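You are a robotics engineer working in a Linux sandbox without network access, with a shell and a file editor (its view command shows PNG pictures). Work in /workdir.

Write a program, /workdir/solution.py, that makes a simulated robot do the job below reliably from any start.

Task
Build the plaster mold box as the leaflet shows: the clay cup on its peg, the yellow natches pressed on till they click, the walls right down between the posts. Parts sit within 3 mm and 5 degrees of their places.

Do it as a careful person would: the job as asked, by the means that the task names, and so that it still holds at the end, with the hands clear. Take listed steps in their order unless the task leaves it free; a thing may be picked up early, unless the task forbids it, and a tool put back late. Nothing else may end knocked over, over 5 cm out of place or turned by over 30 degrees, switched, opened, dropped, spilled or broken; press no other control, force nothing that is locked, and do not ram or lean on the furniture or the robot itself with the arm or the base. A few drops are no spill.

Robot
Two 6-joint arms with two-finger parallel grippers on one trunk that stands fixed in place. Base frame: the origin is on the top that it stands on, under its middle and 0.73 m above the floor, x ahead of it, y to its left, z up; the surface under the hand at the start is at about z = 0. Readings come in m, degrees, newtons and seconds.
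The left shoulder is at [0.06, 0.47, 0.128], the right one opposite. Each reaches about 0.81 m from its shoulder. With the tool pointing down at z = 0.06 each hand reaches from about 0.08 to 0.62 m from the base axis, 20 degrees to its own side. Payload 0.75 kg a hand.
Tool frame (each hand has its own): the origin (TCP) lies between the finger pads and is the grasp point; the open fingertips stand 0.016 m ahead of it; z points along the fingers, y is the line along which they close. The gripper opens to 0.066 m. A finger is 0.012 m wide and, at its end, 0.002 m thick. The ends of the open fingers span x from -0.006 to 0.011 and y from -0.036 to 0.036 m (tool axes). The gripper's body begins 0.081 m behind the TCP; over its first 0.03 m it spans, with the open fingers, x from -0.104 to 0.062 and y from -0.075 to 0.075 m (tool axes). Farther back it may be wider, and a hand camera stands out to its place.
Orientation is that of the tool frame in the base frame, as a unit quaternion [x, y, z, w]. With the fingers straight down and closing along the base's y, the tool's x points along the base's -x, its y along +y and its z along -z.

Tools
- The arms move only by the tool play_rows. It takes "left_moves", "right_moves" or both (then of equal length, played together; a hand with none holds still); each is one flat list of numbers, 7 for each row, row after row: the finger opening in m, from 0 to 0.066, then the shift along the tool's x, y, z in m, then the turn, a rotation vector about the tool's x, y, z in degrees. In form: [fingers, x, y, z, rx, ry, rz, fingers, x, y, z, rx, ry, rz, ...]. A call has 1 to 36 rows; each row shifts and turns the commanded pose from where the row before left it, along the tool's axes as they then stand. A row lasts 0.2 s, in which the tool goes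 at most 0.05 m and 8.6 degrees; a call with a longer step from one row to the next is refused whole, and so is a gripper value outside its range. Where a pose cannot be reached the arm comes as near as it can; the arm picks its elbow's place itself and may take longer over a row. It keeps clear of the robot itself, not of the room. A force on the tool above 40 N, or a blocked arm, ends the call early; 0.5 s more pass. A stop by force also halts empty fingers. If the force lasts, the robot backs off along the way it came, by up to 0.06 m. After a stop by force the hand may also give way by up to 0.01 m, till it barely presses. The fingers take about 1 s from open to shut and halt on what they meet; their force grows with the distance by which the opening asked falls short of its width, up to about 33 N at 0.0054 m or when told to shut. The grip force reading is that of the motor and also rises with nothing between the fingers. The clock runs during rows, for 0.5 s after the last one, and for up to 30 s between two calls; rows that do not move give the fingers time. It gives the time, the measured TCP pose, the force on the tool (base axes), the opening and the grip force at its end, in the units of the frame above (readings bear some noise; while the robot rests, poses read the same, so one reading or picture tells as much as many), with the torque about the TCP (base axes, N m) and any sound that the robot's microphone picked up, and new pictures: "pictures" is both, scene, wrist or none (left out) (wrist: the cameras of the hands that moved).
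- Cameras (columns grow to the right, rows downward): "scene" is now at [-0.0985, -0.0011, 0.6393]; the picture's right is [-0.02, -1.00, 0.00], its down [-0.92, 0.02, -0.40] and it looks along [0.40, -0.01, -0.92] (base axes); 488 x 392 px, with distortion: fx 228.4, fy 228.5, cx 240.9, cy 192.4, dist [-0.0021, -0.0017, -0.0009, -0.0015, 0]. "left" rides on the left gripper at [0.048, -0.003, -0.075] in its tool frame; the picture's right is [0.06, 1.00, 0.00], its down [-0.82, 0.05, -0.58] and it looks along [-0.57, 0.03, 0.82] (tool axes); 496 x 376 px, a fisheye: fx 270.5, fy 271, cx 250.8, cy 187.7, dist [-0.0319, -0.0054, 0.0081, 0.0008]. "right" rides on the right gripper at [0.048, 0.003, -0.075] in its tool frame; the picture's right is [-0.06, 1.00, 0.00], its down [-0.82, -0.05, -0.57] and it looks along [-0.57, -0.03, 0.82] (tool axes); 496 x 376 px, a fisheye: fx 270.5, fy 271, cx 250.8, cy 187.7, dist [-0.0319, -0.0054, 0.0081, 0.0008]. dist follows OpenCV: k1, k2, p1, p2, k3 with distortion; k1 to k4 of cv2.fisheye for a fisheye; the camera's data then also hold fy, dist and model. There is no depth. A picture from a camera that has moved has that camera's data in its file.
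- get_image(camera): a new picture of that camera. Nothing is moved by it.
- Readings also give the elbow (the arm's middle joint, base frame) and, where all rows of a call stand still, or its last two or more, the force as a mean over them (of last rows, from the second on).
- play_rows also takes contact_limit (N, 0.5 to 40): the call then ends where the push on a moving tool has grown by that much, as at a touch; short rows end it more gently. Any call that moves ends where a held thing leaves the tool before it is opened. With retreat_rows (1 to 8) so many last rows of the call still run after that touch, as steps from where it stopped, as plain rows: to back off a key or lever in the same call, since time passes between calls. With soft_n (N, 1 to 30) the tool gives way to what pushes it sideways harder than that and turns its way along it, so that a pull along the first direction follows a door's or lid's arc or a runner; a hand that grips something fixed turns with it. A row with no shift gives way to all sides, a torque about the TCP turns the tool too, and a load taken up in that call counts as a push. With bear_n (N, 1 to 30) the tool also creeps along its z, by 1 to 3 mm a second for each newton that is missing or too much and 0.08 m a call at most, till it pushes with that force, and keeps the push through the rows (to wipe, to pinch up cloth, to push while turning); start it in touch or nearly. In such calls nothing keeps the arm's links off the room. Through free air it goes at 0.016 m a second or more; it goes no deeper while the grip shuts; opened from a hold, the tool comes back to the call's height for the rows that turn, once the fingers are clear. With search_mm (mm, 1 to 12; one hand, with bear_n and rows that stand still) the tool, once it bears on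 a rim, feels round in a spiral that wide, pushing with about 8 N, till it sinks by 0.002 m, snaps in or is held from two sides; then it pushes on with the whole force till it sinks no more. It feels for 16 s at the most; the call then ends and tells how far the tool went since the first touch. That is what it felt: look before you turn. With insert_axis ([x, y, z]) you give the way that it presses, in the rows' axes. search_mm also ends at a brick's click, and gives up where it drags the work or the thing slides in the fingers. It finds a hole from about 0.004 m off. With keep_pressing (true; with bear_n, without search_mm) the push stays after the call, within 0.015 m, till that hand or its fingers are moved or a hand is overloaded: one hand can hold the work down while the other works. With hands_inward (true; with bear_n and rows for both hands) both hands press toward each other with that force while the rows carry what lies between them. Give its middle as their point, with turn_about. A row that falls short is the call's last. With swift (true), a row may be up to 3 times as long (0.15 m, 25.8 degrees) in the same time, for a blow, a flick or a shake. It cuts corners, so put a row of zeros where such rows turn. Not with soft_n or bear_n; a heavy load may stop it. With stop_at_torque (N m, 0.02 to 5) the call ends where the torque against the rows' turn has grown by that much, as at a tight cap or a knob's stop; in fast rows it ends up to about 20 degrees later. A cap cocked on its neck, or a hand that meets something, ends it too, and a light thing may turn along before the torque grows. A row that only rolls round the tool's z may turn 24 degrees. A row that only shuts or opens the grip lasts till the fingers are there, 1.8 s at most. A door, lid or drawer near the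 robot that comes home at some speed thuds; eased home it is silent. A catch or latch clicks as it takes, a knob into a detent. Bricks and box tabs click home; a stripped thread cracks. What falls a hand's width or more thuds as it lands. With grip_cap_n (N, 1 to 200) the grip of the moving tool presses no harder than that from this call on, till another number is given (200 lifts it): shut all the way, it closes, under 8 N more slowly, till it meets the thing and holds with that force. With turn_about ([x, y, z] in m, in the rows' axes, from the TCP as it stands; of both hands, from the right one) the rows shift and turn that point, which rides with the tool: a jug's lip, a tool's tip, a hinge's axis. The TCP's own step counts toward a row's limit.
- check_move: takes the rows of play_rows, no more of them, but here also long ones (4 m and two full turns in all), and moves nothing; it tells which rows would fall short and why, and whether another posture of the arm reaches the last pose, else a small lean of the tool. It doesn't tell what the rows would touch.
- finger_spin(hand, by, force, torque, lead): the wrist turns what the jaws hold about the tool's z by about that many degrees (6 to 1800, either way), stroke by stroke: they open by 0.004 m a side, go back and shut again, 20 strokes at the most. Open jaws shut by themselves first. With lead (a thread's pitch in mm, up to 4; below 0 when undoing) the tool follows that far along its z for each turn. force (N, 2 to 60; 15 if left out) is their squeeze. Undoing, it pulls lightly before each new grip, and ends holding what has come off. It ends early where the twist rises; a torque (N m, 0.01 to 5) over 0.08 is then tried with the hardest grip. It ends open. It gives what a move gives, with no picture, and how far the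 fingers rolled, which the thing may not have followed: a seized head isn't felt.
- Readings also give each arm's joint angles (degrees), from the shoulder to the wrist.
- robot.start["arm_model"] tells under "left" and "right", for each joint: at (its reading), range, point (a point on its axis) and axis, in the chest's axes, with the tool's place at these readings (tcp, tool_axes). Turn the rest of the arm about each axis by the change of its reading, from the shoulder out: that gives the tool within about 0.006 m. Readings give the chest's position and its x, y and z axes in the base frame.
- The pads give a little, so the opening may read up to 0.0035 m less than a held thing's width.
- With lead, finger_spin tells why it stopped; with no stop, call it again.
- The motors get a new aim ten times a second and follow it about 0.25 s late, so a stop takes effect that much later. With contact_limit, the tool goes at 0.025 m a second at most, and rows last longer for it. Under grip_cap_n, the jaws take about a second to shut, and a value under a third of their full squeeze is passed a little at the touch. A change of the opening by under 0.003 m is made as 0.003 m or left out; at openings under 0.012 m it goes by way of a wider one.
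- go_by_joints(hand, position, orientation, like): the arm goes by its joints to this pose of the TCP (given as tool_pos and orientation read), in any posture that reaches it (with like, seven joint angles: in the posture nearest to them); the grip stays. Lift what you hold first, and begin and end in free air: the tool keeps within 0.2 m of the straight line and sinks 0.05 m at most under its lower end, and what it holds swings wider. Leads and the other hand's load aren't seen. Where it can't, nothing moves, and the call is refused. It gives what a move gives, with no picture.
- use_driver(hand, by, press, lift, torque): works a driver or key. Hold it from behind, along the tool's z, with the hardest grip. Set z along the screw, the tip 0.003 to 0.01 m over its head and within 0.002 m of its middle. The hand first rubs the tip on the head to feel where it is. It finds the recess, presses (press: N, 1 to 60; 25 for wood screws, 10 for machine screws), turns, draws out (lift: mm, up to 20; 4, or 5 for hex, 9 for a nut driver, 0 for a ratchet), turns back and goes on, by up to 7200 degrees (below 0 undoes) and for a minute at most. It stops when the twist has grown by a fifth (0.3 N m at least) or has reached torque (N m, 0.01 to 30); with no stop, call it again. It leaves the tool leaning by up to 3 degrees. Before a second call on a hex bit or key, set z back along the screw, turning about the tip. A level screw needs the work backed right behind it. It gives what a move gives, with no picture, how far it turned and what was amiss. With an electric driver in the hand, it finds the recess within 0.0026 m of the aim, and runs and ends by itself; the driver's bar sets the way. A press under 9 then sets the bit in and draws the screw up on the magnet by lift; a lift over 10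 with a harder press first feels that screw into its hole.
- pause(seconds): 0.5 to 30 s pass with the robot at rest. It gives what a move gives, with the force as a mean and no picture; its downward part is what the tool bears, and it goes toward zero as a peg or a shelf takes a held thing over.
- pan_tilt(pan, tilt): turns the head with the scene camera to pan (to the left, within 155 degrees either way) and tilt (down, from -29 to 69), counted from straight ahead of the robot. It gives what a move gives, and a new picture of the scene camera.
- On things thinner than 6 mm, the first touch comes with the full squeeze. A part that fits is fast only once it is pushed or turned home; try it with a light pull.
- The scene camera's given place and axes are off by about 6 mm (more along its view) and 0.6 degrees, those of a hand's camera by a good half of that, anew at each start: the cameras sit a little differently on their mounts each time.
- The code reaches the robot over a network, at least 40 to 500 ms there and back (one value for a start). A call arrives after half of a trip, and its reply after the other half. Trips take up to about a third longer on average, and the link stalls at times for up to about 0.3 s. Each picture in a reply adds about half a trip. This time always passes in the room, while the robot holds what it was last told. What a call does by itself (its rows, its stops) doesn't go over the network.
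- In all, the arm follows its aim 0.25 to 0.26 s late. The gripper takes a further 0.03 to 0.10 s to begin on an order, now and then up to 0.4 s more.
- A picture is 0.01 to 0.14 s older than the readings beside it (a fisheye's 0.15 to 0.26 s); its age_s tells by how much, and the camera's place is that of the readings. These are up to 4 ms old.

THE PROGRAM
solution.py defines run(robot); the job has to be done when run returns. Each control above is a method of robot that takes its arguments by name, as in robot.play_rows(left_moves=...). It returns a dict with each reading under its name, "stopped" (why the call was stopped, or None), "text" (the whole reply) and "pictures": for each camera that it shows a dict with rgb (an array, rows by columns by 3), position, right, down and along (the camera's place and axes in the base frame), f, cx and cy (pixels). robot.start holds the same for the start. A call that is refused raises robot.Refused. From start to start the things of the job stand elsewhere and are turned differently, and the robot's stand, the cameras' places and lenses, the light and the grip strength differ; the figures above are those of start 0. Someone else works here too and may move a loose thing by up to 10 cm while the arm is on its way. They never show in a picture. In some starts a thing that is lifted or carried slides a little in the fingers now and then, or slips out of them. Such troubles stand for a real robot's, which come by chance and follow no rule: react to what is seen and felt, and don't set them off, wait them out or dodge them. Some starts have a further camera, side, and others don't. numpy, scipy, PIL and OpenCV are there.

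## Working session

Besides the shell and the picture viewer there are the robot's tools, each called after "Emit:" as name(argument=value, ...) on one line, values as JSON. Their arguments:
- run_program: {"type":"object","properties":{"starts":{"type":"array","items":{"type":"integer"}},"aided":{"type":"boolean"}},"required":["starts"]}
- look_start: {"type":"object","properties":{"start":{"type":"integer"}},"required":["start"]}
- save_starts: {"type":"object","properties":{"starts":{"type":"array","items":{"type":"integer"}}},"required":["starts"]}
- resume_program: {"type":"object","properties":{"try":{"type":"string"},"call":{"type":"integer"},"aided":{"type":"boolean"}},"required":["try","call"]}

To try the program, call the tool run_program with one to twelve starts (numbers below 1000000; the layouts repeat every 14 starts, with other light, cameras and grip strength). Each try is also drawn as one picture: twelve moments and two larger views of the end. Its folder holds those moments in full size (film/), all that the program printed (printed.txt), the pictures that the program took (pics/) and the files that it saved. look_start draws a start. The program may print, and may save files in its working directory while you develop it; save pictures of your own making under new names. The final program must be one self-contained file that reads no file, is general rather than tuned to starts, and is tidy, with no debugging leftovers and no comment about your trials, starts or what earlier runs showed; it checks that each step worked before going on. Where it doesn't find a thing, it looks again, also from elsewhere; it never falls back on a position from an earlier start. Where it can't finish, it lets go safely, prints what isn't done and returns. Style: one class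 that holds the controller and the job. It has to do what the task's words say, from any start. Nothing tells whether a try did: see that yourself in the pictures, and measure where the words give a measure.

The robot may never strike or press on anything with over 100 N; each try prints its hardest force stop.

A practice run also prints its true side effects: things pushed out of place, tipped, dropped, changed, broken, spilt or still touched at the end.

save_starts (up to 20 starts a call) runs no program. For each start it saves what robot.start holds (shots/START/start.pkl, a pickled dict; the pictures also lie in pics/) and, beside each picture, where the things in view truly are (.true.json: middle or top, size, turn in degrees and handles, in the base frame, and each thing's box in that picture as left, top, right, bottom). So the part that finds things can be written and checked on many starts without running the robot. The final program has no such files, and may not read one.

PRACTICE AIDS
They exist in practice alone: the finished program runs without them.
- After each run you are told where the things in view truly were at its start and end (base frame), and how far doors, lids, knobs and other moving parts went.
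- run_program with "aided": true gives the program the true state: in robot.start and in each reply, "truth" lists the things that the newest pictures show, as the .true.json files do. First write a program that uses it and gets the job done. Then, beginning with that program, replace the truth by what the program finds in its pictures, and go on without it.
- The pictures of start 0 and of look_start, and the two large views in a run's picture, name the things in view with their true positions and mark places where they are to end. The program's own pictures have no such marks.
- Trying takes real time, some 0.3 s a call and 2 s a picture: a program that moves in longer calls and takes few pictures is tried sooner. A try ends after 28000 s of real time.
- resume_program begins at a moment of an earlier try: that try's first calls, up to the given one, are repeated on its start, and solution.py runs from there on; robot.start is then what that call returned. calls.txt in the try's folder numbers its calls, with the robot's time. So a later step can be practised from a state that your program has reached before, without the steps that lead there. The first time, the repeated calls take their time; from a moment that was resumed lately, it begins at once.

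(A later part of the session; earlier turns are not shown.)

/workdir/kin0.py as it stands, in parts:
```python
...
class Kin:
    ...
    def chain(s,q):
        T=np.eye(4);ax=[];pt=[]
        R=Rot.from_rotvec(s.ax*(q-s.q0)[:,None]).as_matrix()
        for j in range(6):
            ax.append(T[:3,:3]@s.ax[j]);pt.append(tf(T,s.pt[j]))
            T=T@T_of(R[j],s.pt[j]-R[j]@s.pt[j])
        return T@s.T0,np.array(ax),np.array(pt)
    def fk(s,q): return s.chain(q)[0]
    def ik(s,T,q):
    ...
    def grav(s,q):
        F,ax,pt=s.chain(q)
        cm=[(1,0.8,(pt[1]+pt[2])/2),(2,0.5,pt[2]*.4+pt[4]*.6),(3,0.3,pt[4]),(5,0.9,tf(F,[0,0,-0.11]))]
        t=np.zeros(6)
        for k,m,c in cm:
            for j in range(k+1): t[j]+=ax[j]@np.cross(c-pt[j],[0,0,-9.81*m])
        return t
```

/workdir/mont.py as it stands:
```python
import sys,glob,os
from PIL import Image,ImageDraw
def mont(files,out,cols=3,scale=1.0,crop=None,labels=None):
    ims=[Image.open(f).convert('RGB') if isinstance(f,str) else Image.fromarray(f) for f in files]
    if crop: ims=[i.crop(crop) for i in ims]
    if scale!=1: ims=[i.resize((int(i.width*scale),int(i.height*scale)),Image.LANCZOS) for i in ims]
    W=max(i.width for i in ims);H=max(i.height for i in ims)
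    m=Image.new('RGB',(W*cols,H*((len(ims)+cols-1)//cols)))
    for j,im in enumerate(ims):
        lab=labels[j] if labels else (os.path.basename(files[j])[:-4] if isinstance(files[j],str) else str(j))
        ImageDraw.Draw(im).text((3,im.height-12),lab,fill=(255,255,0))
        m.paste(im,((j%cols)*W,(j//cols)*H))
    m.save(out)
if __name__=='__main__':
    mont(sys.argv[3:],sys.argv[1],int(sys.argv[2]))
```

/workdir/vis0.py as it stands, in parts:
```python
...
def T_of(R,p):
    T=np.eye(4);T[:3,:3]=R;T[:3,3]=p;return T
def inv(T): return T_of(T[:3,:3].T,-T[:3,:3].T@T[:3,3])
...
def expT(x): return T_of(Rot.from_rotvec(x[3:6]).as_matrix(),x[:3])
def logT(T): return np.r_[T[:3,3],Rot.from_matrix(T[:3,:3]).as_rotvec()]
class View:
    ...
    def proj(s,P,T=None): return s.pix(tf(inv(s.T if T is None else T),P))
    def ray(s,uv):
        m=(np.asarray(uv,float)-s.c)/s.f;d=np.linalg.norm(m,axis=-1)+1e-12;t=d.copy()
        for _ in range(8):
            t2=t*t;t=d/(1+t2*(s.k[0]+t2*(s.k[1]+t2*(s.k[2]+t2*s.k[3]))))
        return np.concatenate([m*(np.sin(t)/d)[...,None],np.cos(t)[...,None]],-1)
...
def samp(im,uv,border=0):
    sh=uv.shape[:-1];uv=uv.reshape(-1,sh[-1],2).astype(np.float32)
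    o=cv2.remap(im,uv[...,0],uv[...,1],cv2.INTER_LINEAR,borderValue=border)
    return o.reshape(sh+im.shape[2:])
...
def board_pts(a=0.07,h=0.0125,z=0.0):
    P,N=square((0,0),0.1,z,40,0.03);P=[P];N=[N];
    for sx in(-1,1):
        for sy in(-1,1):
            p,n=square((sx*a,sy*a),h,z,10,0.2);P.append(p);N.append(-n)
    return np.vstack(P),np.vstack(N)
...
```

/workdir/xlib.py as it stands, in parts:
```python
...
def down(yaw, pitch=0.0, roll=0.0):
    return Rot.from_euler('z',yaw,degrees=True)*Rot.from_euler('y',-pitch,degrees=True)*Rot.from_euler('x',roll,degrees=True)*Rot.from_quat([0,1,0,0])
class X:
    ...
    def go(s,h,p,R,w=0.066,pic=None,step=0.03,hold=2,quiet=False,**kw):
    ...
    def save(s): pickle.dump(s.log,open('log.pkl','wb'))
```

```bash
cd /workdir; cat > plot.py <<'EOF'
import numpy as np,cv2
def panel(x,y,c=None,title='',W=300,H=200,line=False):
    im=np.full((H,W,3),255,np.uint8);x=np.asarray(x,float);y=np.asarray(y,float)
    x0,x1,y0,y1=x.min(),x.max()+1e-9,y.min(),y.max()+1e-9
    U=(10+(x-x0)/(x1-x0)*(W-20)).astype(int);V=(H-20-(y-y0)/(y1-y0)*(H-40)).astype(int)
    for i,(u,v) in enumerate(zip(U,V)):
        cv2.circle(im,(int(u),int(v)),2,(200,0,0) if c is None or c[i]>0 else (0,0,220),-1)
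        if line and i: cv2.line(im,(int(U[i-1]),int(V[i-1])),(int(u),int(v)),(120,120,120))
    cv2.putText(im,f'{title} y {y0:.2f}..{y1:.2f}',(3,12),0,0.42,(0,0,0));cv2.putText(im,f'x {x0:.2f}..{x1:.2f}',(3,H-4),0,0.42,(0,0,0))
    cv2.rectangle(im,(0,0),(W-1,H-1),(150,150,150));return im
EOF
sed -i 's/^import matplotlib.*/from plot import panel; from mont import mont/; s/^fig,axs.*/pan=[];row=0/; s/^plt.tight.*/mont(pan,"v\/a.png",6,labels=[""]*36)/' t2.py
sed -i 's/axs\[row,j\].scatter(\(.*\),c=\(.*\),cmap=.bwr.)/pan.append(panel(\1,\2,f"{st}{h[0]} j{j}",250,150))/' t2.py; python3 t2.py
```

```text
0 left 35 X0 [ 46.93  -3.18 -74.97] ik-q [0.08 0.12 0.22 0.05 0.09 0.07]
   0 rms [0.45 0.45 0.29 0.06 0.06 0.06] off [-0.24  0.21  0.38  0.28  0.32 -0.29] he [ 1.33 -0.98 10.85] [0.   0.11 0.07]
   1 rms [0.44 0.43 0.27 0.07 0.07 0.05] off [-0.24  0.24  0.7   0.28  0.39 -0.29] he [ 1.35 -1.11 11.01] [0.01 0.11 0.07]
   3 rms [0.42 0.42 0.25 0.07 0.07 0.06] off [-0.24  0.21  0.69  0.28  0.37 -0.29] he [ 1.38 -1.1  11.03] [0.02 0.11 0.07]
   7 rms [0.42 0.41 0.25 0.07 0.07 0.06] off [-0.24  0.11  0.36  0.28  0.38 -0.28] he [ 1.39 -1.08 11.04] [0.01 0.11 0.07]
        g [ 0.   -0.   -0.08  0.    0.34 -0.01] dir [ 0.01 -0.02 -0.04  0.02 -0.01 -0.01] play [ 0.    0.11  0.36  0.03  0.   -0.76]
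0 right 35 X0 [ 47.66   2.77 -74.64] ik-q [0.03 0.12 0.24 0.05 0.12 0.04]
   0 rms [1.03 0.65 0.38 0.18 0.14 0.11] off [-0.64 -0.33  0.22  1.62  0.04 -3.05] he [-0.56 -3.03  2.46] [-0.23  0.01 -0.08]
   1 rms [0.98 0.57 0.4  0.17 0.15 0.11] off [-0.64 -0.14 -0.54  1.61  0.13 -3.05] he [-0.55 -3.25  2.59] [-0.23 -0.   -0.09]
   3 rms [0.96 0.56 0.39 0.17 0.15 0.12] off [-0.64 -0.13 -0.48  1.59  0.1  -3.05] he [-0.52 -3.24  2.49] [-0.21  0.01 -0.08]
   7 rms [0.96 0.57 0.39 0.17 0.14 0.11] off [-0.64 -0.06 -0.25  1.6   0.08 -3.07] he [-0.51 -3.2   2.41] [-0.21  0.01 -0.08]
        g [ 0.   -0.02  0.15  0.99  0.65 -0.07] dir [ 0.01 -0.   -0.    0.03  0.02 -0.05] play [ 0.   -0.06 -0.25 -0.02 -0.03 -4.42]
6 left 36 X0 [ 49.1   -3.41 -74.79] ik-q [0.12 0.8  1.61 0.07 0.81 0.17]
   0 rms [0.6  0.76 0.5  0.2  0.1  0.18] off [ 0.65  0.76 -0.03 -3.05  0.82 -3.85] he [-2.08  0.38  2.39] [-0.29  0.25  0.32]
   1 rms [0.59 0.75 0.47 0.21 0.11 0.18] off [ 0.64  0.9  -0.01 -3.04  0.79 -3.85] he [-2.14  0.5   2.11] [-0.31  0.27  0.33]
   3 rms [0.58 0.75 0.46 0.21 0.11 0.18] off [ 0.65  0.9   0.03 -3.05  0.78 -3.84] he [-2.12  0.53  2.03] [-0.32  0.27  0.33]
   7 rms [0.57 0.74 0.46 0.21 0.11 0.18] off [ 0.65  0.45  0.06 -3.04  0.75 -3.83] he [-2.11  0.49  1.97] [-0.3   0.27  0.33]
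        g [-0.   -0.01 -0.03 -0.21 -0.67 -0.02] dir [-0.01 -0.    0.    0.02 -0.   -0.03] play [ 0.    0.45  0.06  0.02  0.11 -1.02]
6 right 30 X0 [ 48.32   2.78 -75.07] ik-q [0.04 0.05 0.06 0.03 0.05 0.04]
   0 rms [0.8  0.8  0.71 0.21 0.14 0.2 ] off [ 0.98  0.26 -0.06 -1.93 -0.88 -3.09] he [-1.16  0.6  -5.58] [-0.26 -0.1  -0.15]
   1 rms [0.76 0.81 0.6  0.21 0.14 0.2 ] off [ 0.96  0.63 -0.72 -1.94 -0.97 -3.09] he [-1.06  0.77 -6.25] [-0.29 -0.11 -0.16]
   3 rms [0.69 0.81 0.61 0.21 0.14 0.2 ] off [ 0.96  0.62 -0.75 -1.92 -0.99 -3.09] he [-1.1   0.88 -6.49] [-0.27 -0.12 -0.17]
   7 rms [0.67 0.81 0.61 0.21 0.15 0.2 ] off [ 0.96  0.31 -0.38 -1.91 -0.96 -3.09] he [-1.12  0.9  -6.44] [-0.29 -0.13 -0.17]
        g [-0.   -0.03  0.17 -0.17 -0.05  0.01] dir [-0.02  0.01  0.04 -0.02  0.05 -0.01] play [-0.    0.31 -0.38  0.06  0.    0.33]
9 left 36 X0 [ 46.76  -3.18 -74.72] ik-q [0.12 0.1  0.17 0.05 0.08 0.12]
   0 rms [1.03 0.63 0.45 0.12 0.14 0.07] off [ 1.34  0.06  0.57 -2.49 -1.52  1.79] he [-2.64 -0.92  3.69] [-0.1   0.22  0.12]
   1 rms [1.03 0.63 0.45 0.13 0.14 0.07] off [ 1.34  0.09  0.62 -2.5  -1.56  1.79] he [-2.65 -0.92  3.58] [-0.09  0.21  0.11]
   3 rms [1.02 0.65 0.45 0.12 0.13 0.07] off [ 1.34  0.13  0.51 -2.51 -1.58  1.79] he [-2.68 -0.91  3.49] [-0.09  0.2   0.11]
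   7 rms [1.02 0.64 0.44 0.12 0.13 0.06] off [ 1.34  0.07  0.28 -2.51 -1.59  1.79] he [-2.67 -0.9   3.43] [-0.08  0.2   0.11]
        g [-0.   -0.01  0.01  0.29 -0.05  0.02] dir [-0.01  0.02  0.02 -0.01 -0.01 -0.01] play [-0.    0.07  0.28 -0.01 -0.03  1.18]
9 right 32 X0 [ 47.7    2.72 -74.87] ik-q [0.04 0.12 0.24 0.04 0.14 0.06]
   0 rms [1.2  0.62 0.43 0.17 0.14 0.12] off [ 0.89  0.27  0.56 -1.18 -1.94 -0.55] he [ 3.78 -0.54  4.94] [ 0.18 -0.18 -0.18]
   1 rms [1.19 0.63 0.42 0.17 0.13 0.11] off [ 0.89  0.18  0.68 -1.18 -1.92 -0.55] he [ 3.79 -0.69  5.17] [ 0.24 -0.18 -0.18]
   3 rms [1.19 0.62 0.43 0.17 0.13 0.11] off [ 0.89  0.21  0.87 -1.2  -1.97 -0.54] he [ 3.81 -0.59  4.93] [ 0.24 -0.17 -0.17]
   7 rms [1.19 0.62 0.43 0.17 0.14 0.11] off [ 0.89  0.1   0.45 -1.19 -1.97 -0.55] he [ 3.81 -0.59  4.92] [ 0.24 -0.17 -0.17]
        g [ 0.    0.   -0.08  0.32  0.18  0.02] dir [-0.01 -0.01 -0.02 -0.04  0.02 -0.03] play [-0.    0.1   0.45 -0.02  0.    0.78]
```

View /workdir/v/a.png

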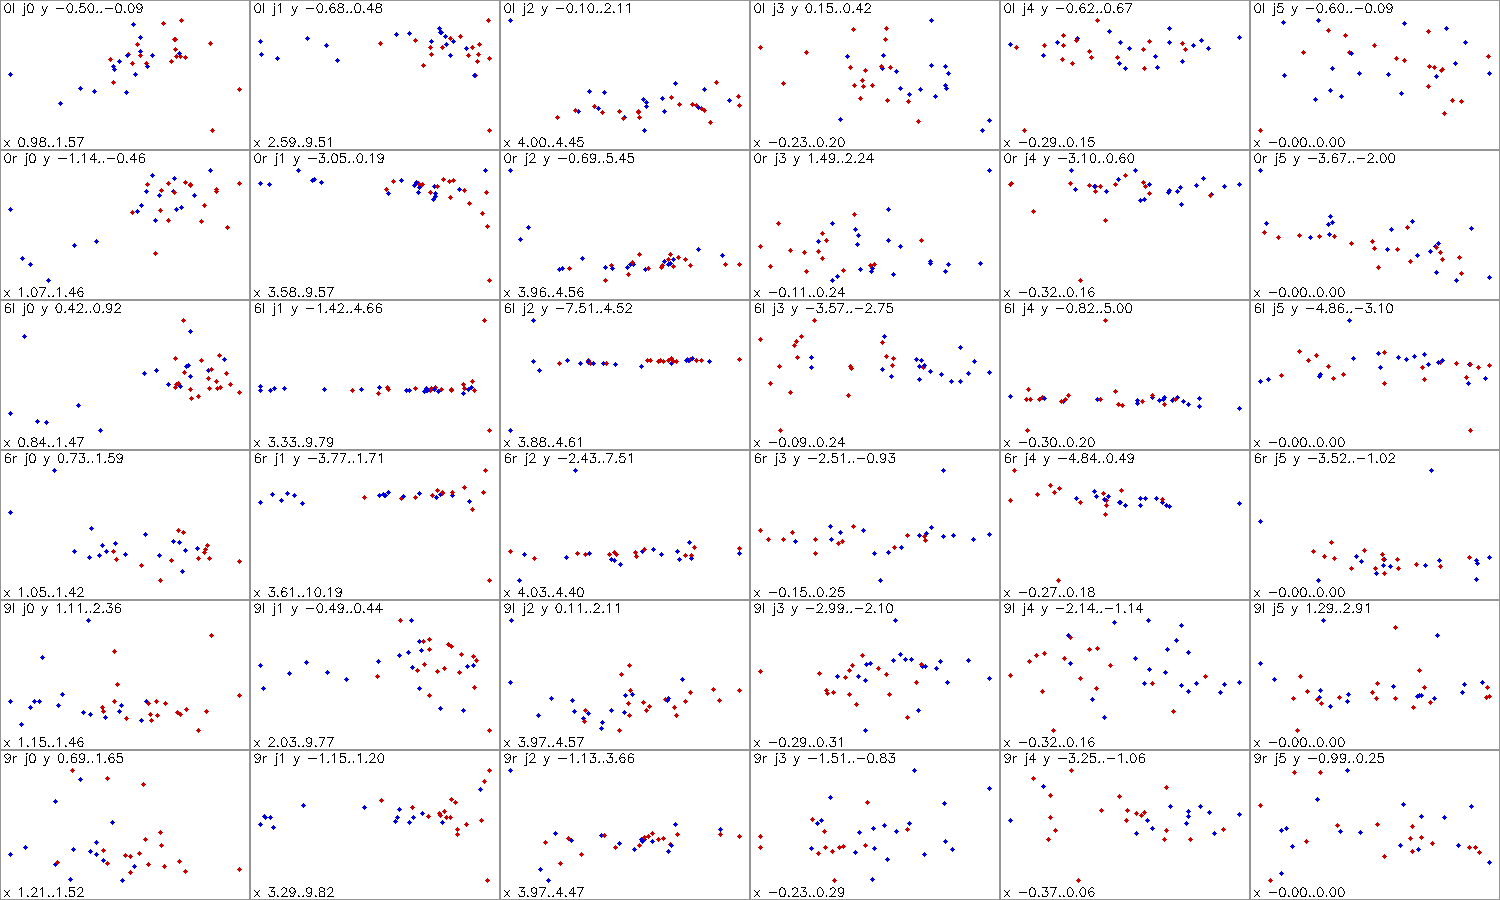

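```bash
cd /workdir
cat xlib.py > solution.py; cat >> solution.py <<'EOF'
def run(robot):
    x=X(robot); h='left'
    x.go(h,[0.2,0.3,0.25],down(-60),quiet=True)
    x.go(h,[0.17,0.1,0.2],down(-90),quiet=True)
    p=np.array([0.17,0.0,0.12])
    x.go(h,p,down(-90),quiet=True)
    for k in range(4): x.go(h,p,down(-90),quiet=True,hold=8)
    for ax in range(3):
        for d in [1]*12+[-1]*24+[1]*12:
            p=p+np.eye(3)[ax]*0.0005*d*(2 if ax==2 else 1)
            x.go(h,p,down(-90),quiet=True,hold=1)
    for k in range(3):
        o=robot.pause(seconds=5); o['cmd']=x.log[-1]['cmd']; x.log.append(o)
    x.save()
EOF
```

```text
(no output)
```

Emit:
run_program(starts=[0])

```text
start 0: the program ran to its end; ended at 216 s after 154 calls; force stops 0; side effects: none; picture: runs/004_start0/film.png
truly, at the start (base frame, m): clay cup model middle [0.124, 0.169, 0.027], turned -74.0 degrees; corner post middle [0.254, 0.139, 0.049], turned -51.0 degrees; corner post middle [0.203, 0.127, 0.049], turned -87.0 degrees; corner post middle [0.243, 0.249, 0.049], turned -60.0 degrees; corner post middle [0.204, 0.299, 0.049], turned -111.0 degrees; cottle wall middle [0.148, -0.192, 0.05], turned 0.0 degrees; cottle wall middle [0.148, -0.238, 0.05], turned 0.0 degrees; cottle wall middle [0.148, -0.284, 0.05], turned 0.0 degrees; cottle wall middle [0.148, -0.33, 0.05], turned 0.0 degrees; yellow natch middle [0.047, 0.253, 0.01], turned 85.0 degrees; yellow natch middle [0.148, 0.236, 0.01], turned 90.0 degrees; yellow natch middle [0.08, 0.313, 0.01], turned 88.0 degrees; totem leaflet middle [0.275, -0.751, 0.133], turned 0.0 degrees; wall rack middle [0.148, -0.261, 0.012], turned -90.0 degrees; glaze jar middle [0.645, -0.72, 0.053], turned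 14.0 degrees; mold box leaflet middle [0.396, -0.089, 0.133], turned -88.0 degrees
truly, at the end (base frame, m): clay cup model middle [0.124, 0.169, 0.027], turned -74.0 degrees; corner post middle [0.254, 0.139, 0.049], turned -51.0 degrees; corner post middle [0.203, 0.127, 0.049], turned -87.0 degrees; corner post middle [0.243, 0.249, 0.049], turned -60.0 degrees; corner post middle [0.204, 0.299, 0.049], turned -111.0 degrees; cottle wall middle [0.148, -0.192, 0.05], turned 0.0 degrees; cottle wall middle [0.148, -0.238, 0.05], turned 0.0 degrees; cottle wall middle [0.148, -0.284, 0.05], turned 0.0 degrees; cottle wall middle [0.148, -0.33, 0.05], turned 0.0 degrees; yellow natch middle [0.047, 0.253, 0.01], turned 85.0 degrees; yellow natch middle [0.148, 0.236, 0.01], turned 90.0 degrees; yellow natch middle [0.08, 0.313, 0.01], turned 88.0 degrees; mold board middle [0.174, -0.017, 0.02], turned -90.0 degrees; mold box leaflet middle [0.396, -0.089, 0.133], turned -88.0 degrees; wall rack middle [0.148, -0.261, 0.012], turned -90.0 degrees; totem leaflet middle [0.275, -0.751, 0.133], turned 0.0 degrees
```

```bash
cd /workdir; cat > t3.py <<'EOF'
from kin0 import *
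from plot import panel; from mont import mont
L=pickle.load(open('runs/004_start0/log.pkl','rb'));h='left';K=Kin(L[0],h)
C=np.array([o['cmd'][1] for o in L[3:]])*1e3;M=np.array([o[h+'_tool_pos'] for o in L[3:]])*1e3
print((M-C)[:6],(M-C)[-5:])
pan=[]
for ax in range(3):
    s=slice(5+48*ax,5+48*ax+48)
    for k in range(3): pan.append(panel(C[s,ax],M[s,k],None,f'cmd{ax} meas{k}',400,250,True))
Q=np.array([np.array(o[h+'_joint angles'])[J] for o in L[3:]])
QC=np.array([np.degrees(K.ik(T_of(o['cmd'][2],o['cmd'][1]),np.radians(q))) for o,q in zip(L[3:],Q)])
for j in range(6): pan.append(panel(QC[:,j],Q[:,j]-QC[:,j],None,f'j{j} err vs cmd',400,250,True))
mont(pan,'v/a.png',3,labels=['']*20)
EOF
python3 t3.py
```

```text
[[ 2.5  5.8 -2.9]
 [ 2.6  5.5 -2.6]
 [ 2.6  5.  -2.5]
 [ 2.7  4.5 -2.6]
 [ 2.7  4.2 -2.6]
 [ 2.2  4.1 -2.6]] [[ 1.   1.9 -9. ]
 [ 1.2  2.5 -9.5]
 [ 1.   2.1 -8.6]
 [ 1.1  1.6 -7.7]
 [ 1.1  1.5 -6.9]]
```

View /workdir/v/a.png

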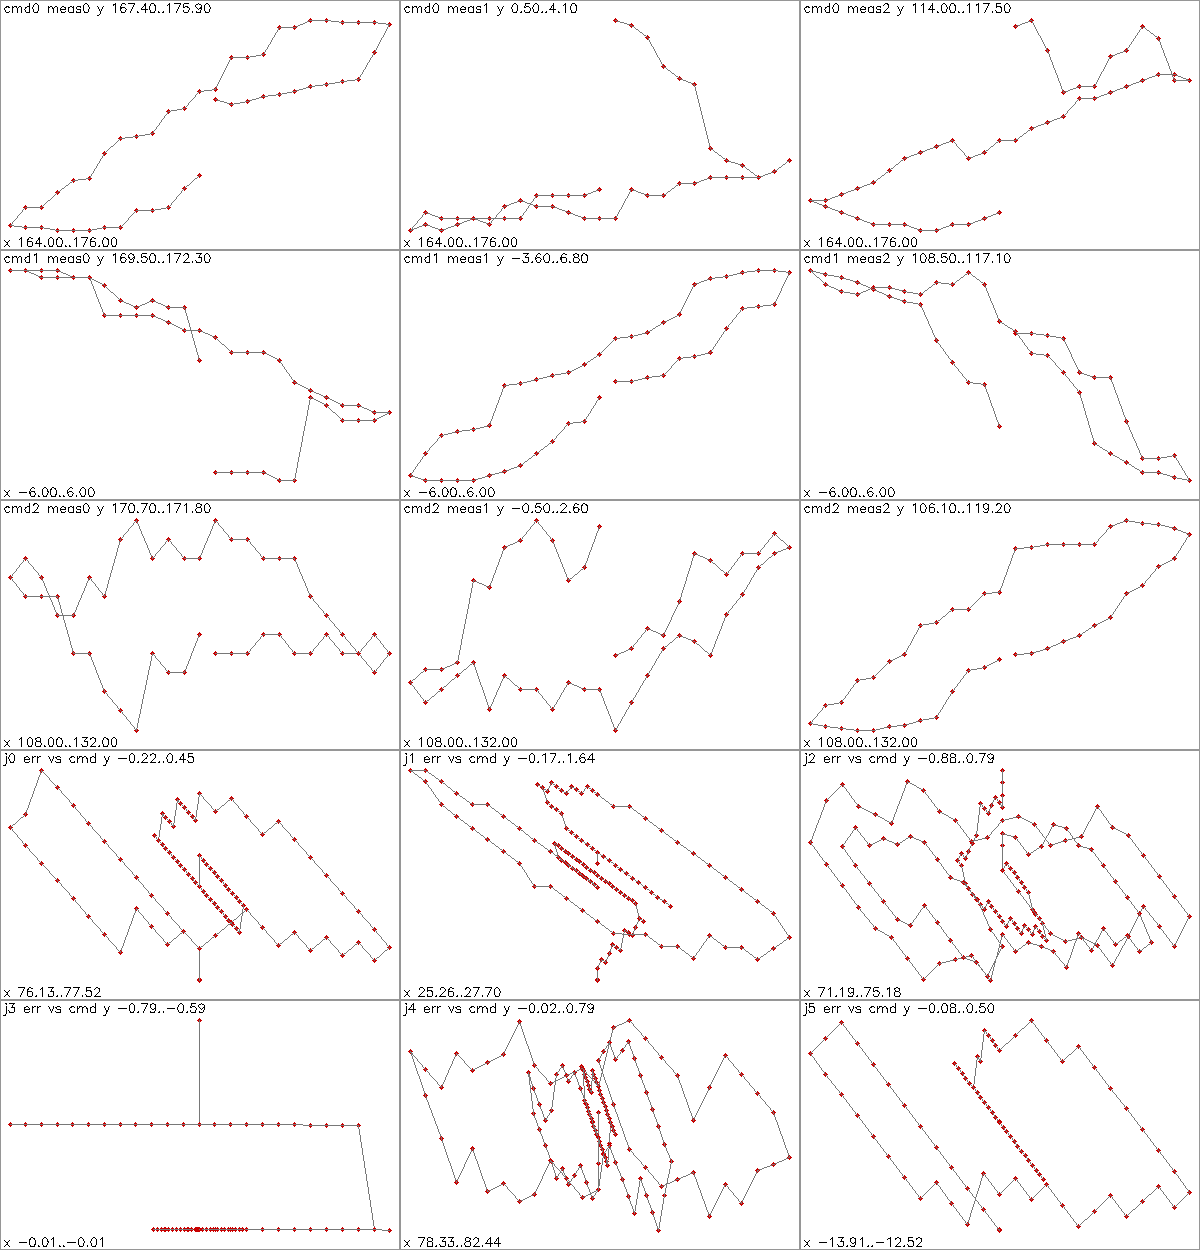

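```bash
cd /workdir; cat > t4.py <<'EOF'
from kin0 import *
from plot import panel; from mont import mont
pan=[]
for run,h in(('004_start0','left'),('003_start0','left'),('003_start9','left'),('003_start0','right'),('002_start0','left')):
    L=pickle.load(open(f'runs/{run}/log.pkl','rb'));K=Kin(L[0],h)
    if 'cmd' not in L[1]: continue
    E=[];TA=[];D=[];G=[]
    for i,o in enumerate(L[1:],1):
        if o['cmd'][0]!=h: continue
        if 'out of reach' in o['text'] or 'short' in o['text']: break
        q=np.radians(o[h+'_joint angles'])[J]
        qc=K.ik(T_of(o['cmd'][2],o['cmd'][1]),q);F,ax,pt=K.chain(q)
        Jm=np.c_[np.cross(ax,F[:3,3]-pt),ax]
        TA.append(Jm@np.r_[o[h+'_contact_force'],o[h+'_moment']]);E.append(np.degrees(qc-q));D.append(q-np.radians(L[i-1][h+'_joint angles'])[J]);G.append(K.grav(q))
    E=np.array(E);TA=np.array(TA);D=np.array(D);G=np.array(G)
    print(run,h,len(E))
    for j in range(6):
        pan.append(panel(E[:,j],TA[:,j],D[:,j],f'{run[2:]}{h[0]} j{j}',280,190))
        a=np.linalg.lstsq(np.c_[E[:,j],np.ones(len(E))],TA[:,j],rcond=None)[0]
        m=abs(D[:,j])>0.01
        print('  j',j,'Nm/deg',a,'up',np.percentile(E[m&(D[:,j]>0),j],[10,50,90]) if m.sum()>6 else '','dn',np.percentile(E[m&(D[:,j]<0),j],[10,50,90]) if m.sum()>6 else '')
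mont(pan,'v/a.png',6,labels=['']*40)
EOF
python3 t4.py
```

```text
004_start0 left 154
  j 0 Nm/deg [-0.78 -0.13] up  dn 
  j 1 Nm/deg [0.2  0.32] up  dn 
  j 2 Nm/deg [-4.96  0.69] up  dn 
  j 3 Nm/deg [ 0.03 -0.03] up  dn 
  j 4 Nm/deg [4.18 1.69] up  dn 
  j 5 Nm/deg [-0.08 -0.02] up  dn 
003_start0 left 20
  j 0 Nm/deg [-0.7  -0.15] up [-0.09  0.02  0.1 ] dn [-0.51 -0.39 -0.3 ]
  j 1 Nm/deg [0.44 0.66] up [-0.66 -0.16  0.06] dn [-1.66 -1.41 -0.63]
  j 2 Nm/deg [-2.25 -0.26] up [-0.07  0.16  0.86] dn [-0.54 -0.28  0.51]
  j 3 Nm/deg [-0.08 -0.01] up [0.65 0.76 0.98] dn [0.41 0.58 0.64]
  j 4 Nm/deg [-1.84 -0.33] up [-0.45 -0.2   0.12] dn [-0.58 -0.25  0.11]
  j 5 Nm/deg [-0.07 -0.03] up [-0.06  0.09  0.2 ] dn [-0.59 -0.29 -0.11]
003_start9 left 13
  j 0 Nm/deg [ 0.12 -0.09] up  dn 
  j 1 Nm/deg [0.33 0.37] up [-0.39  0.13  0.13] dn [-1.78 -1.27 -0.68]
  j 2 Nm/deg [-3.72 -0.53] up [0.35 0.58 0.98] dn [-0.58 -0.58  0.19]
  j 3 Nm/deg [-0.27  0.07] up  dn 
  j 4 Nm/deg [3.27 0.44] up [-0.38 -0.03  0.33] dn [-0.62 -0.45 -0.3 ]
  j 5 Nm/deg [-0.07 -0.01] up [-0.01  0.2   0.27] dn [-0.36 -0.33  0.04]
003_start0 right 24
  j 0 Nm/deg [-0.16 -0.11] up [-0.43 -0.21 -0.07] dn [-0.66 -0.53 -0.36]
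  j 1 Nm/deg [0.03 0.34] up [-0.61 -0.07  0.27] dn [-1.76 -1.26  0.09]
  j 2 Nm/deg [-3.7  -1.74] up [-0.39 -0.12  0.25] dn [-1.16 -0.8  -0.45]
  j 3 Nm/deg [-0.07  0.03] up [0.9  1.09 1.29] dn [0.76 0.86 1.09]
  j 4 Nm/deg [ 0.92 -0.07] up [-0.12  0.28  0.58] dn [-0.4  -0.19  0.01]
  j 5 Nm/deg [-0. -0.] up [-0.28 -0.06  0.  ] dn [-0.72 -0.39  0.19]
```

View /workdir/v/a.png

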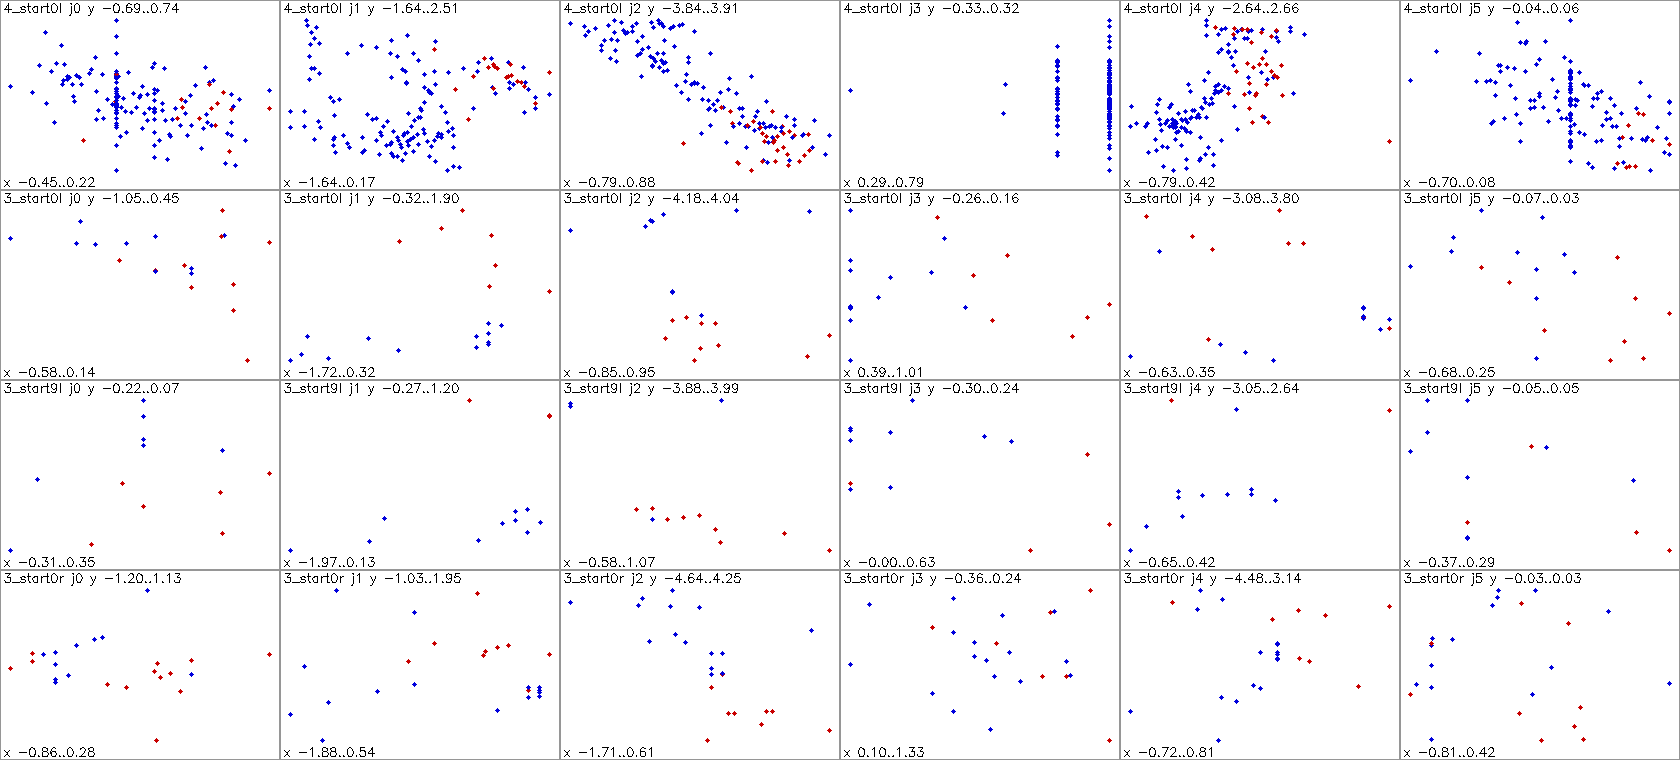

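```bash
cd /workdir; python3 - <<'EOF'
from vis0 import *
from mont import mont
ims=[]
for st,h,ids in((0,'left',(9,5,6,8)),(6,'right',(55,51,52,54))):
    L=pickle.load(open(f'runs/003_start{st}/log.pkl','rb'))
    for i in ids:
        im=L[i]['pictures'][h]['rgb'];ims.append((255*(im/255.)**0.6).astype(np.uint8))
mont(ims,'v/a.png',4,0.9)
EOF
```

```text
(no output)
```

View /workdir/v/a.png

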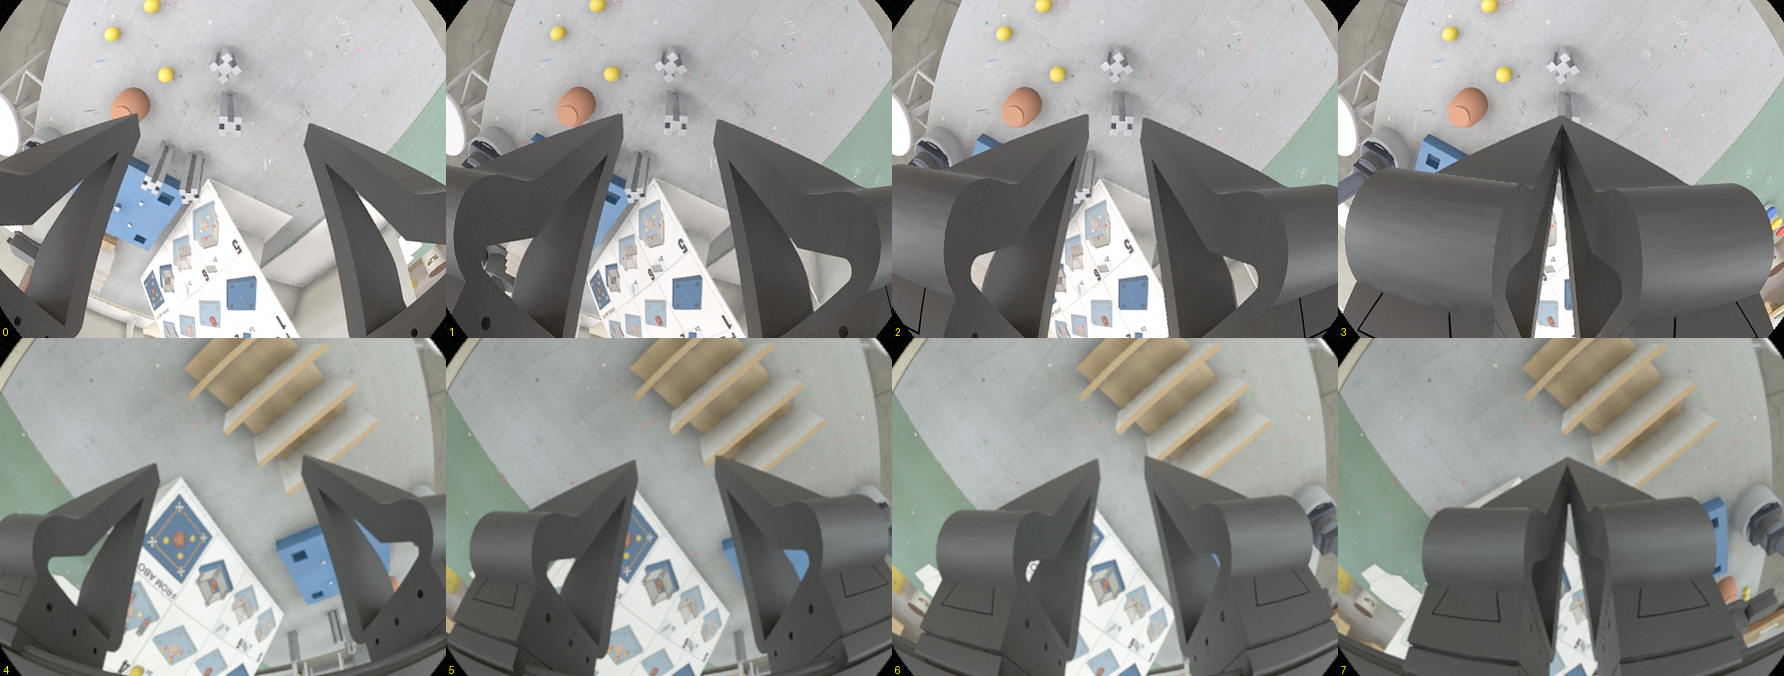

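```bash
cd /workdir; cat > t5.py <<'EOF'
from kin0 import *
F=pickle.load(open('fits.pkl','rb'))
P,N=board_pts();sock=np.arange(len(P))>=160
cen=np.sign(P)*[1,1,0]*sock[:,None]
out={}
for st,by in((0,-0.017),(6,0.033),(9,-0.017)):
    L=pickle.load(open(f'runs/003_start{st}/log.pkl','rb'))
    for h in('left','right'):
        K=Kin(L[0],h);sg=1 if h=='left' else -1
        D=[]
        V=[(View(L[i]['pictures'][h]),L[i],T,e,n,ok) for i,hh,T,e,n,ok,r in F[st] if hh==h and ok[160:].sum()>=70 and np.median(abs(r))<0.2]
        X0=expT(np.mean([logT(inv(K.fk(np.radians(o[h+'_joint angles'])[J]))@v.T) for v,o,*_ in V],0))
        for v,o,T,e,n,ok in V:
            q=K.ik(v.T@inv(X0),np.radians(o[h+'_joint angles'])[J])
            D.append((q,v,e[ok],n[ok],ok,K.grav(q),T))
        names=['b']*6+['dq']*6+['he']*6+['g']*6+['len']*3+['geo']*4+['gain']*6
        def cam(x,q,g):
            ch,ax,pt=K.chain(q+x[6:12]+x[18:24]*g+x[31:37]*(q-K.q0))
            ch=ch.copy();ch[:3,3]+=x[24]*(pt[2]-pt[1])+x[25]*(pt[4]-pt[2])
            return expT(x[:6])@ch@X0@expT(x[12:18])
        def res(x,pri):
            r=[]
            PP=P+cen*x[27]-N*sock[:,None]*x[28]+[0.174,by,0.024]
            for q,v,e,n,ok,g,T in D:
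                r.append(((v.proj(PP[ok],cam(x,q,g))-e)*n).sum(1)+x[29]*100)
            return np.r_[np.concatenate(r),x/pri]
        z=1e-7
        base=np.r_[[.01,.01,z,z,z,.02],[z,.03,.03,.1,.1,.1],[.01]*3,[.02]*3,[z]*6,[z]*3,[.002,.002,.01,z],[z]*6]
        for nm,upd in(('basic',{}),('tilt',{3:.02,4:.02}),('grav',{19:.01,20:.01,21:.1,22:.1}),('len',{24:.02,25:.02}),('gain',{31:.05,32:.05,33:.05,34:.05,35:.05,36:.05})):
            pri=base.copy()
            for k,v_ in upd.items(): pri[k]=v_
            s=least_squares(res,np.zeros(37),args=(pri,),loss='cauchy',f_scale=0.5,x_scale=np.minimum(pri,0.01),max_nfev=40);x=s.x
            dd=np.array([logT(inv(cam(x,q,g))@T_of(np.eye(3),[0.174,by,0.024])@T) for q,v,e,n,ok,g,T in D])
            print(st,h[0],nm,'med %.3f'%np.median(abs(s.fun[:-37])),'geo',x[27:29]*1e3,'%.2f'%(x[29]*100),'he',(X0@expT(x[12:18]))[:3,3]*1e3,np.array([x[k]*100 for k in upd]), 'dq',np.degrees(x[7:12]) if nm=='basic' else '')
            if nm=='basic': out[st,h]=X0@expT(x[12:18])
pickle.dump(out,open('he.pkl','wb'))
EOF
time python3 t5.py
```

```text
0 l basic med 0.197 geo [ 0.04 -0.09] -0.02 he [ 42.25  -0.77 -66.05] [] dq [ 0.4   0.2   0.41  0.46 -0.13]
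0 l tilt med 0.170 geo [ 0.02 -0.11] -0.03 he [ 41.98  -0.66 -66.95] [-0.83 -0.38] dq 
0 l grav med 0.170 geo [ 0.03 -0.11] -0.04 he [ 42.14  -0.73 -64.6 ] [-0.02 -0.12  0.51  0.93] dq 
0 l len med 0.185 geo [ 0.1  -0.02] 0.05 he [ 42.43  -0.75 -65.73] [0.04 0.37] dq 
0 l gain med 0.177 geo [ 0.06 -0.07] -0.01 he [ 42.36  -0.73 -65.78] [-0.12 -0.26  0.11  0.   -0.11 -0.01] dq 
0 r basic med 0.265 geo [ 0.01 -0.21] -0.07 he [ 49.52   1.75 -73.3 ] [] dq [-0.    0.16  1.26 -0.02 -2.71]
0 r tilt med 0.190 geo [ 0.04 -0.15] -0.01 he [ 49.43   2.1  -73.68] [0.63 0.8 ] dq 
0 r grav med 0.240 geo [-0.02 -0.26] -0.12 he [ 49.31   1.51 -71.46] [-0.03  0.48  0.85  0.18] dq 
0 r len med 0.262 geo [0.18 0.02] 0.13 he [ 49.83   1.71 -72.84] [0.32 0.53] dq 
0 r gain med 0.252 geo [ 0.11 -0.1 ] 0.03 he [ 49.88   1.56 -70.28] [ 0.34 -0.    0.1  -1.02 -0.71  0.03] dq 
6 l basic med 0.228 geo [ 0.18 -0.01] 0.15 he [ 45.56  -6.   -74.94] [] dq [ 0.81  0.1  -2.77  0.82 -3.47]
6 l tilt med 0.199 geo [ 0.11 -0.09] 0.07 he [ 45.35  -5.71 -75.55] [-0.66 -0.75] dq 
6 l grav med 0.225 geo [ 0.18 -0.01] 0.15 he [ 45.52  -6.07 -74.35] [-0.02 -0.2   0.12  0.65] dq 
6 l len med 0.225 geo [ 0.17 -0.02] 0.14 he [ 45.75  -5.9  -75.  ] [-0.18  0.16] dq 
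6 l gain med 0.227 geo [0.19 0.02] 0.17 he [ 45.55  -6.03 -75.11] [-0.17 -0.24  0.07  0.14 -0.07  0.01] dq 
6 r basic med 0.270 geo [ 0.01 -0.2 ] 0.02 he [ 51.3    2.03 -81.3 ] [] dq [ 0.4  -0.08 -2.11 -0.57 -3.32]
6 r tilt med 0.211 geo [ 0.03 -0.17] 0.03 he [ 50.82   2.1  -82.29] [1.27 0.15] dq 
6 r grav med 0.241 geo [ 0.01 -0.19] 0.00 he [ 51.04   1.78 -78.45] [-0.01 -0.03  1.59  1.31] dq 
6 r len med 0.269 geo [ 0.04 -0.17] 0.04 he [ 51.4    1.92 -81.1 ] [-0.07  0.32] dq 
6 r gain med 0.244 geo [ 0.02 -0.19] 0.01 he [ 51.35   1.9  -80.58] [-0.49 -0.23  0.2  -0.58 -0.15  0.01] dq 
9 l basic med 0.198 geo [ 0.02 -0.17] -0.03 he [ 46.38  -3.58 -72.45] [] dq [ 0.32  0.37 -2.55 -1.36  1.29]
9 l tilt med 0.169 geo [ 0.02 -0.16] -0.02 he [ 46.28  -3.52 -73.26] [-0.86 -0.4 ] dq 
9 l grav med 0.179 geo [ 0.05 -0.13] 0.00 he [ 46.1   -3.64 -70.44] [ 0.   -0.24  0.93  1.18] dq 
9 l len med 0.193 geo [ 0.07 -0.11] 0.03 he [ 46.46  -3.61 -72.23] [0.05 0.29] dq 
9 l gain med 0.184 geo [ 0.06 -0.12] 0.01 he [ 46.27  -3.64 -71.78] [-0.22 -0.2   0.11 -0.28 -0.18 -0.04] dq 
9 r basic med 0.240 geo [ 0.11 -0.15] 0.01 he [ 46.28   5.89 -72.22] [] dq [ 0.57  0.36 -1.06 -1.74 -1.2 ]
9 r tilt med 0.182 geo [ 0.08 -0.15] 0.01 he [ 46.21   5.47 -72.9 ] [ 1.04 -0.94] dq 
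9 r grav med 0.214 geo [ 0.09 -0.15] 0.01 he [ 46.01   5.72 -69.84] [ 0.   -0.    1.08  1.02] dq 
9 r len med 0.239 geo [0.25 0.03] 0.18 he [ 46.47   5.88 -71.64] [0.31 0.47] dq 
9 r gain med 0.229 geo [ 0.15 -0.09] 0.06 he [ 46.38   5.78 -71.32] [-0.05 -0.13  0.08 -0.38 -0.18  0.  ] dq 
real	1m16.407s
user	1m51.433s
sys	0m0.549s
```

```bash
cd /workdir; cat > t6.py <<'EOF'
from kin0 import *
from mont import mont
HE=pickle.load(open('he.pkl','rb'))
data=[]
for st in(0,6,9):
    L=pickle.load(open(f'runs/003_start{st}/log.pkl','rb'))
    for h in('left','right'):
        vs=[(View(o['pictures'][h]),o[h+'_width']) for o in L[1:] if o['cmd'][0]==h and h in o['pictures'] and abs(o['cmd'][1][1])>0.29 and o[h+'_width']>0.015]
        data.append((st,h,HE[st,h],vs))
v,w=data[0][3][-1];X=data[0][2];print(w)
def onplane(uv,y):
    d=v.ray(np.array(uv,float))@X[:3,:3].T;return (X[:3,3]+d*(y-X[1,3])/d[1])*1e3
for uv in((153,127),(155,153),(125,250),(92,365)): print(onplane(uv,-w/2))
for uv in((344,137),(339,161),(365,255),(392,370)): print(onplane(uv,w/2))
# segments as (x, dy outward, z) in mm
S=np.array([[[6,3,13],[9,25,-20]],[[5,0,16],[-5,0,16]],[[-6,0,13],[-12,2,-35]]],float)
def pts(S,w,n=12):
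    t=np.linspace(0,1,n)[:,None];P=[];Q=[];sg=[]
    for s in(-1,1):
        for k,(a,b) in enumerate(S):
            p=(a+(b-a)*t)*1e-3;q=p+(b-a)*1e-5
            for z,o in((p,P),(q,Q)): o.append(np.c_[z[:,0],s*(z[:,1]+w/2),z[:,2]])
            sg+=[s*(1 if k==0 else -1)]*n
    return np.vstack(P),np.vstack(Q),np.array(sg)
def find(v,X,S,w,rng):
    P,Q,sg=pts(S,w);u=v.proj(P,X);tg=v.proj(Q,X)-u;n=np.c_[tg[:,1],-tg[:,0]]*sg[:,None];n/=np.linalg.norm(n,axis=1)[:,None]
    t=np.arange(-rng-1,rng+1.01,0.5);pr=samp(v.im.max(2),u[:,None]+t[None,:,None]*n[:,None])
    g=(pr[:,4:]-pr[:,:-4])*(pr[:,:-4]<80);tt=t[2:-2]
    j=np.clip(g.argmax(1),1,len(tt)-2);i=np.arange(len(u));g=pr[:,4:]-pr[:,:-4];a,b,c=g[i,j-1],g[i,j],g[i,j+1]
    d=tt[j]+0.5*np.clip(0.5*(a-c)/(a-2*b+c-1e-6),-1,1);e=u+d[:,None]*n
    return e,n,(b>30)&(pr[i,j]<80)&(e[:,0]>20)&(e[:,0]<476)&(e[:,1]<370)
Xs=[d[2] for d in data];S0=S.copy()
for rng in(25,15,8,4,2,2):
    E=[[find(v,X,S,w,rng) for v,w in d[3]] for d,X in zip(data,Xs)]
    def res(x):
        S=x[:18].reshape(3,2,3);r=[]
        for k,d in enumerate(data):
            X=d[2]@expT(x[18+6*k:24+6*k]*1e-3)
            for (v,w),(e,n,ok) in zip(d[3],E[k]): r.append(((v.proj(pts(S,w)[0],X)-e)*n).sum(1)[ok])
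        return np.r_[np.concatenate(r),(S-S0).ravel()*0.05,x[18:]*np.tile([.3,.3,.3,.3,.3,.3],6)]
    s=least_squares(res,np.r_[S.ravel(),np.zeros(36)],loss='cauchy',f_scale=rng/5,max_nfev=20)
    S=s.x[:18].reshape(3,2,3);Xs=[d[2]@expT(s.x[18+6*k:24+6*k]*1e-3) for k,d in enumerate(data)]
print(np.median(abs(s.fun[:-54])),S.round(2).tolist())
ims=[]
for d,X in zip(data,Xs):
    print(d[0],d[1],d[2][:3,3]*1e3,X[:3,3]*1e3,np.degrees(Rot.from_matrix(X[:3,:3]@d[2][:3,:3].T).as_rotvec()))
    v,w=d[3][1];im=v.rgb.copy()
    for q in v.proj(pts(S,w)[0],X): cv2.circle(im,(int(q[0]*16),int(q[1]*16)),14,(255,0,0),-1,cv2.LINE_AA,4)
    ims.append(im)
mont(ims[:3],'v/a.png',3)
EOF
python3 t6.py
```

```text
0.0655
[  6.72 -32.75  18.92]
[ -3.18 -32.75  17.93]
[-13.5  -32.75 -19.91]
[-16.32 -32.75 -54.23]
[ 9.05 32.75 13.32]
[ 0.11 32.75 12.69]
[ -7.9   32.75 -23.  ]
[-11.44  32.75 -54.67]
0.13607826860025501 [[[8.76, 3.14, 13.26], [14.75, 15.66, -15.9]], [[-1.19, 0.14, 18.04], [2.73, -0.0, 10.67]], [[-3.62, 0.62, 9.29], [-17.16, 4.49, -29.76]]]
0 left [ 42.25  -0.77 -66.05] [ 42.51  -1.64 -66.53] [ 0.05 -0.02 -0.12]
0 right [ 49.52   1.75 -73.3 ] [ 48.86   1.99 -73.03] [ 0.09  0.03 -0.08]
6 left [ 45.56  -6.   -74.94] [ 46.55  -5.57 -74.84] [-0.03 -0.03 -0.35]
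6 right [ 51.3    2.03 -81.3 ] [ 50.93   1.62 -81.01] [-0.02  0.05  0.23]
9 left [ 46.38  -3.58 -72.45] [ 46.63  -4.84 -72.61] [-0.13  0.03  0.27]
9 right [ 46.28   5.89 -72.22] [ 45.86   5.48 -71.91] [-0.2  -0.06  0.25]
```

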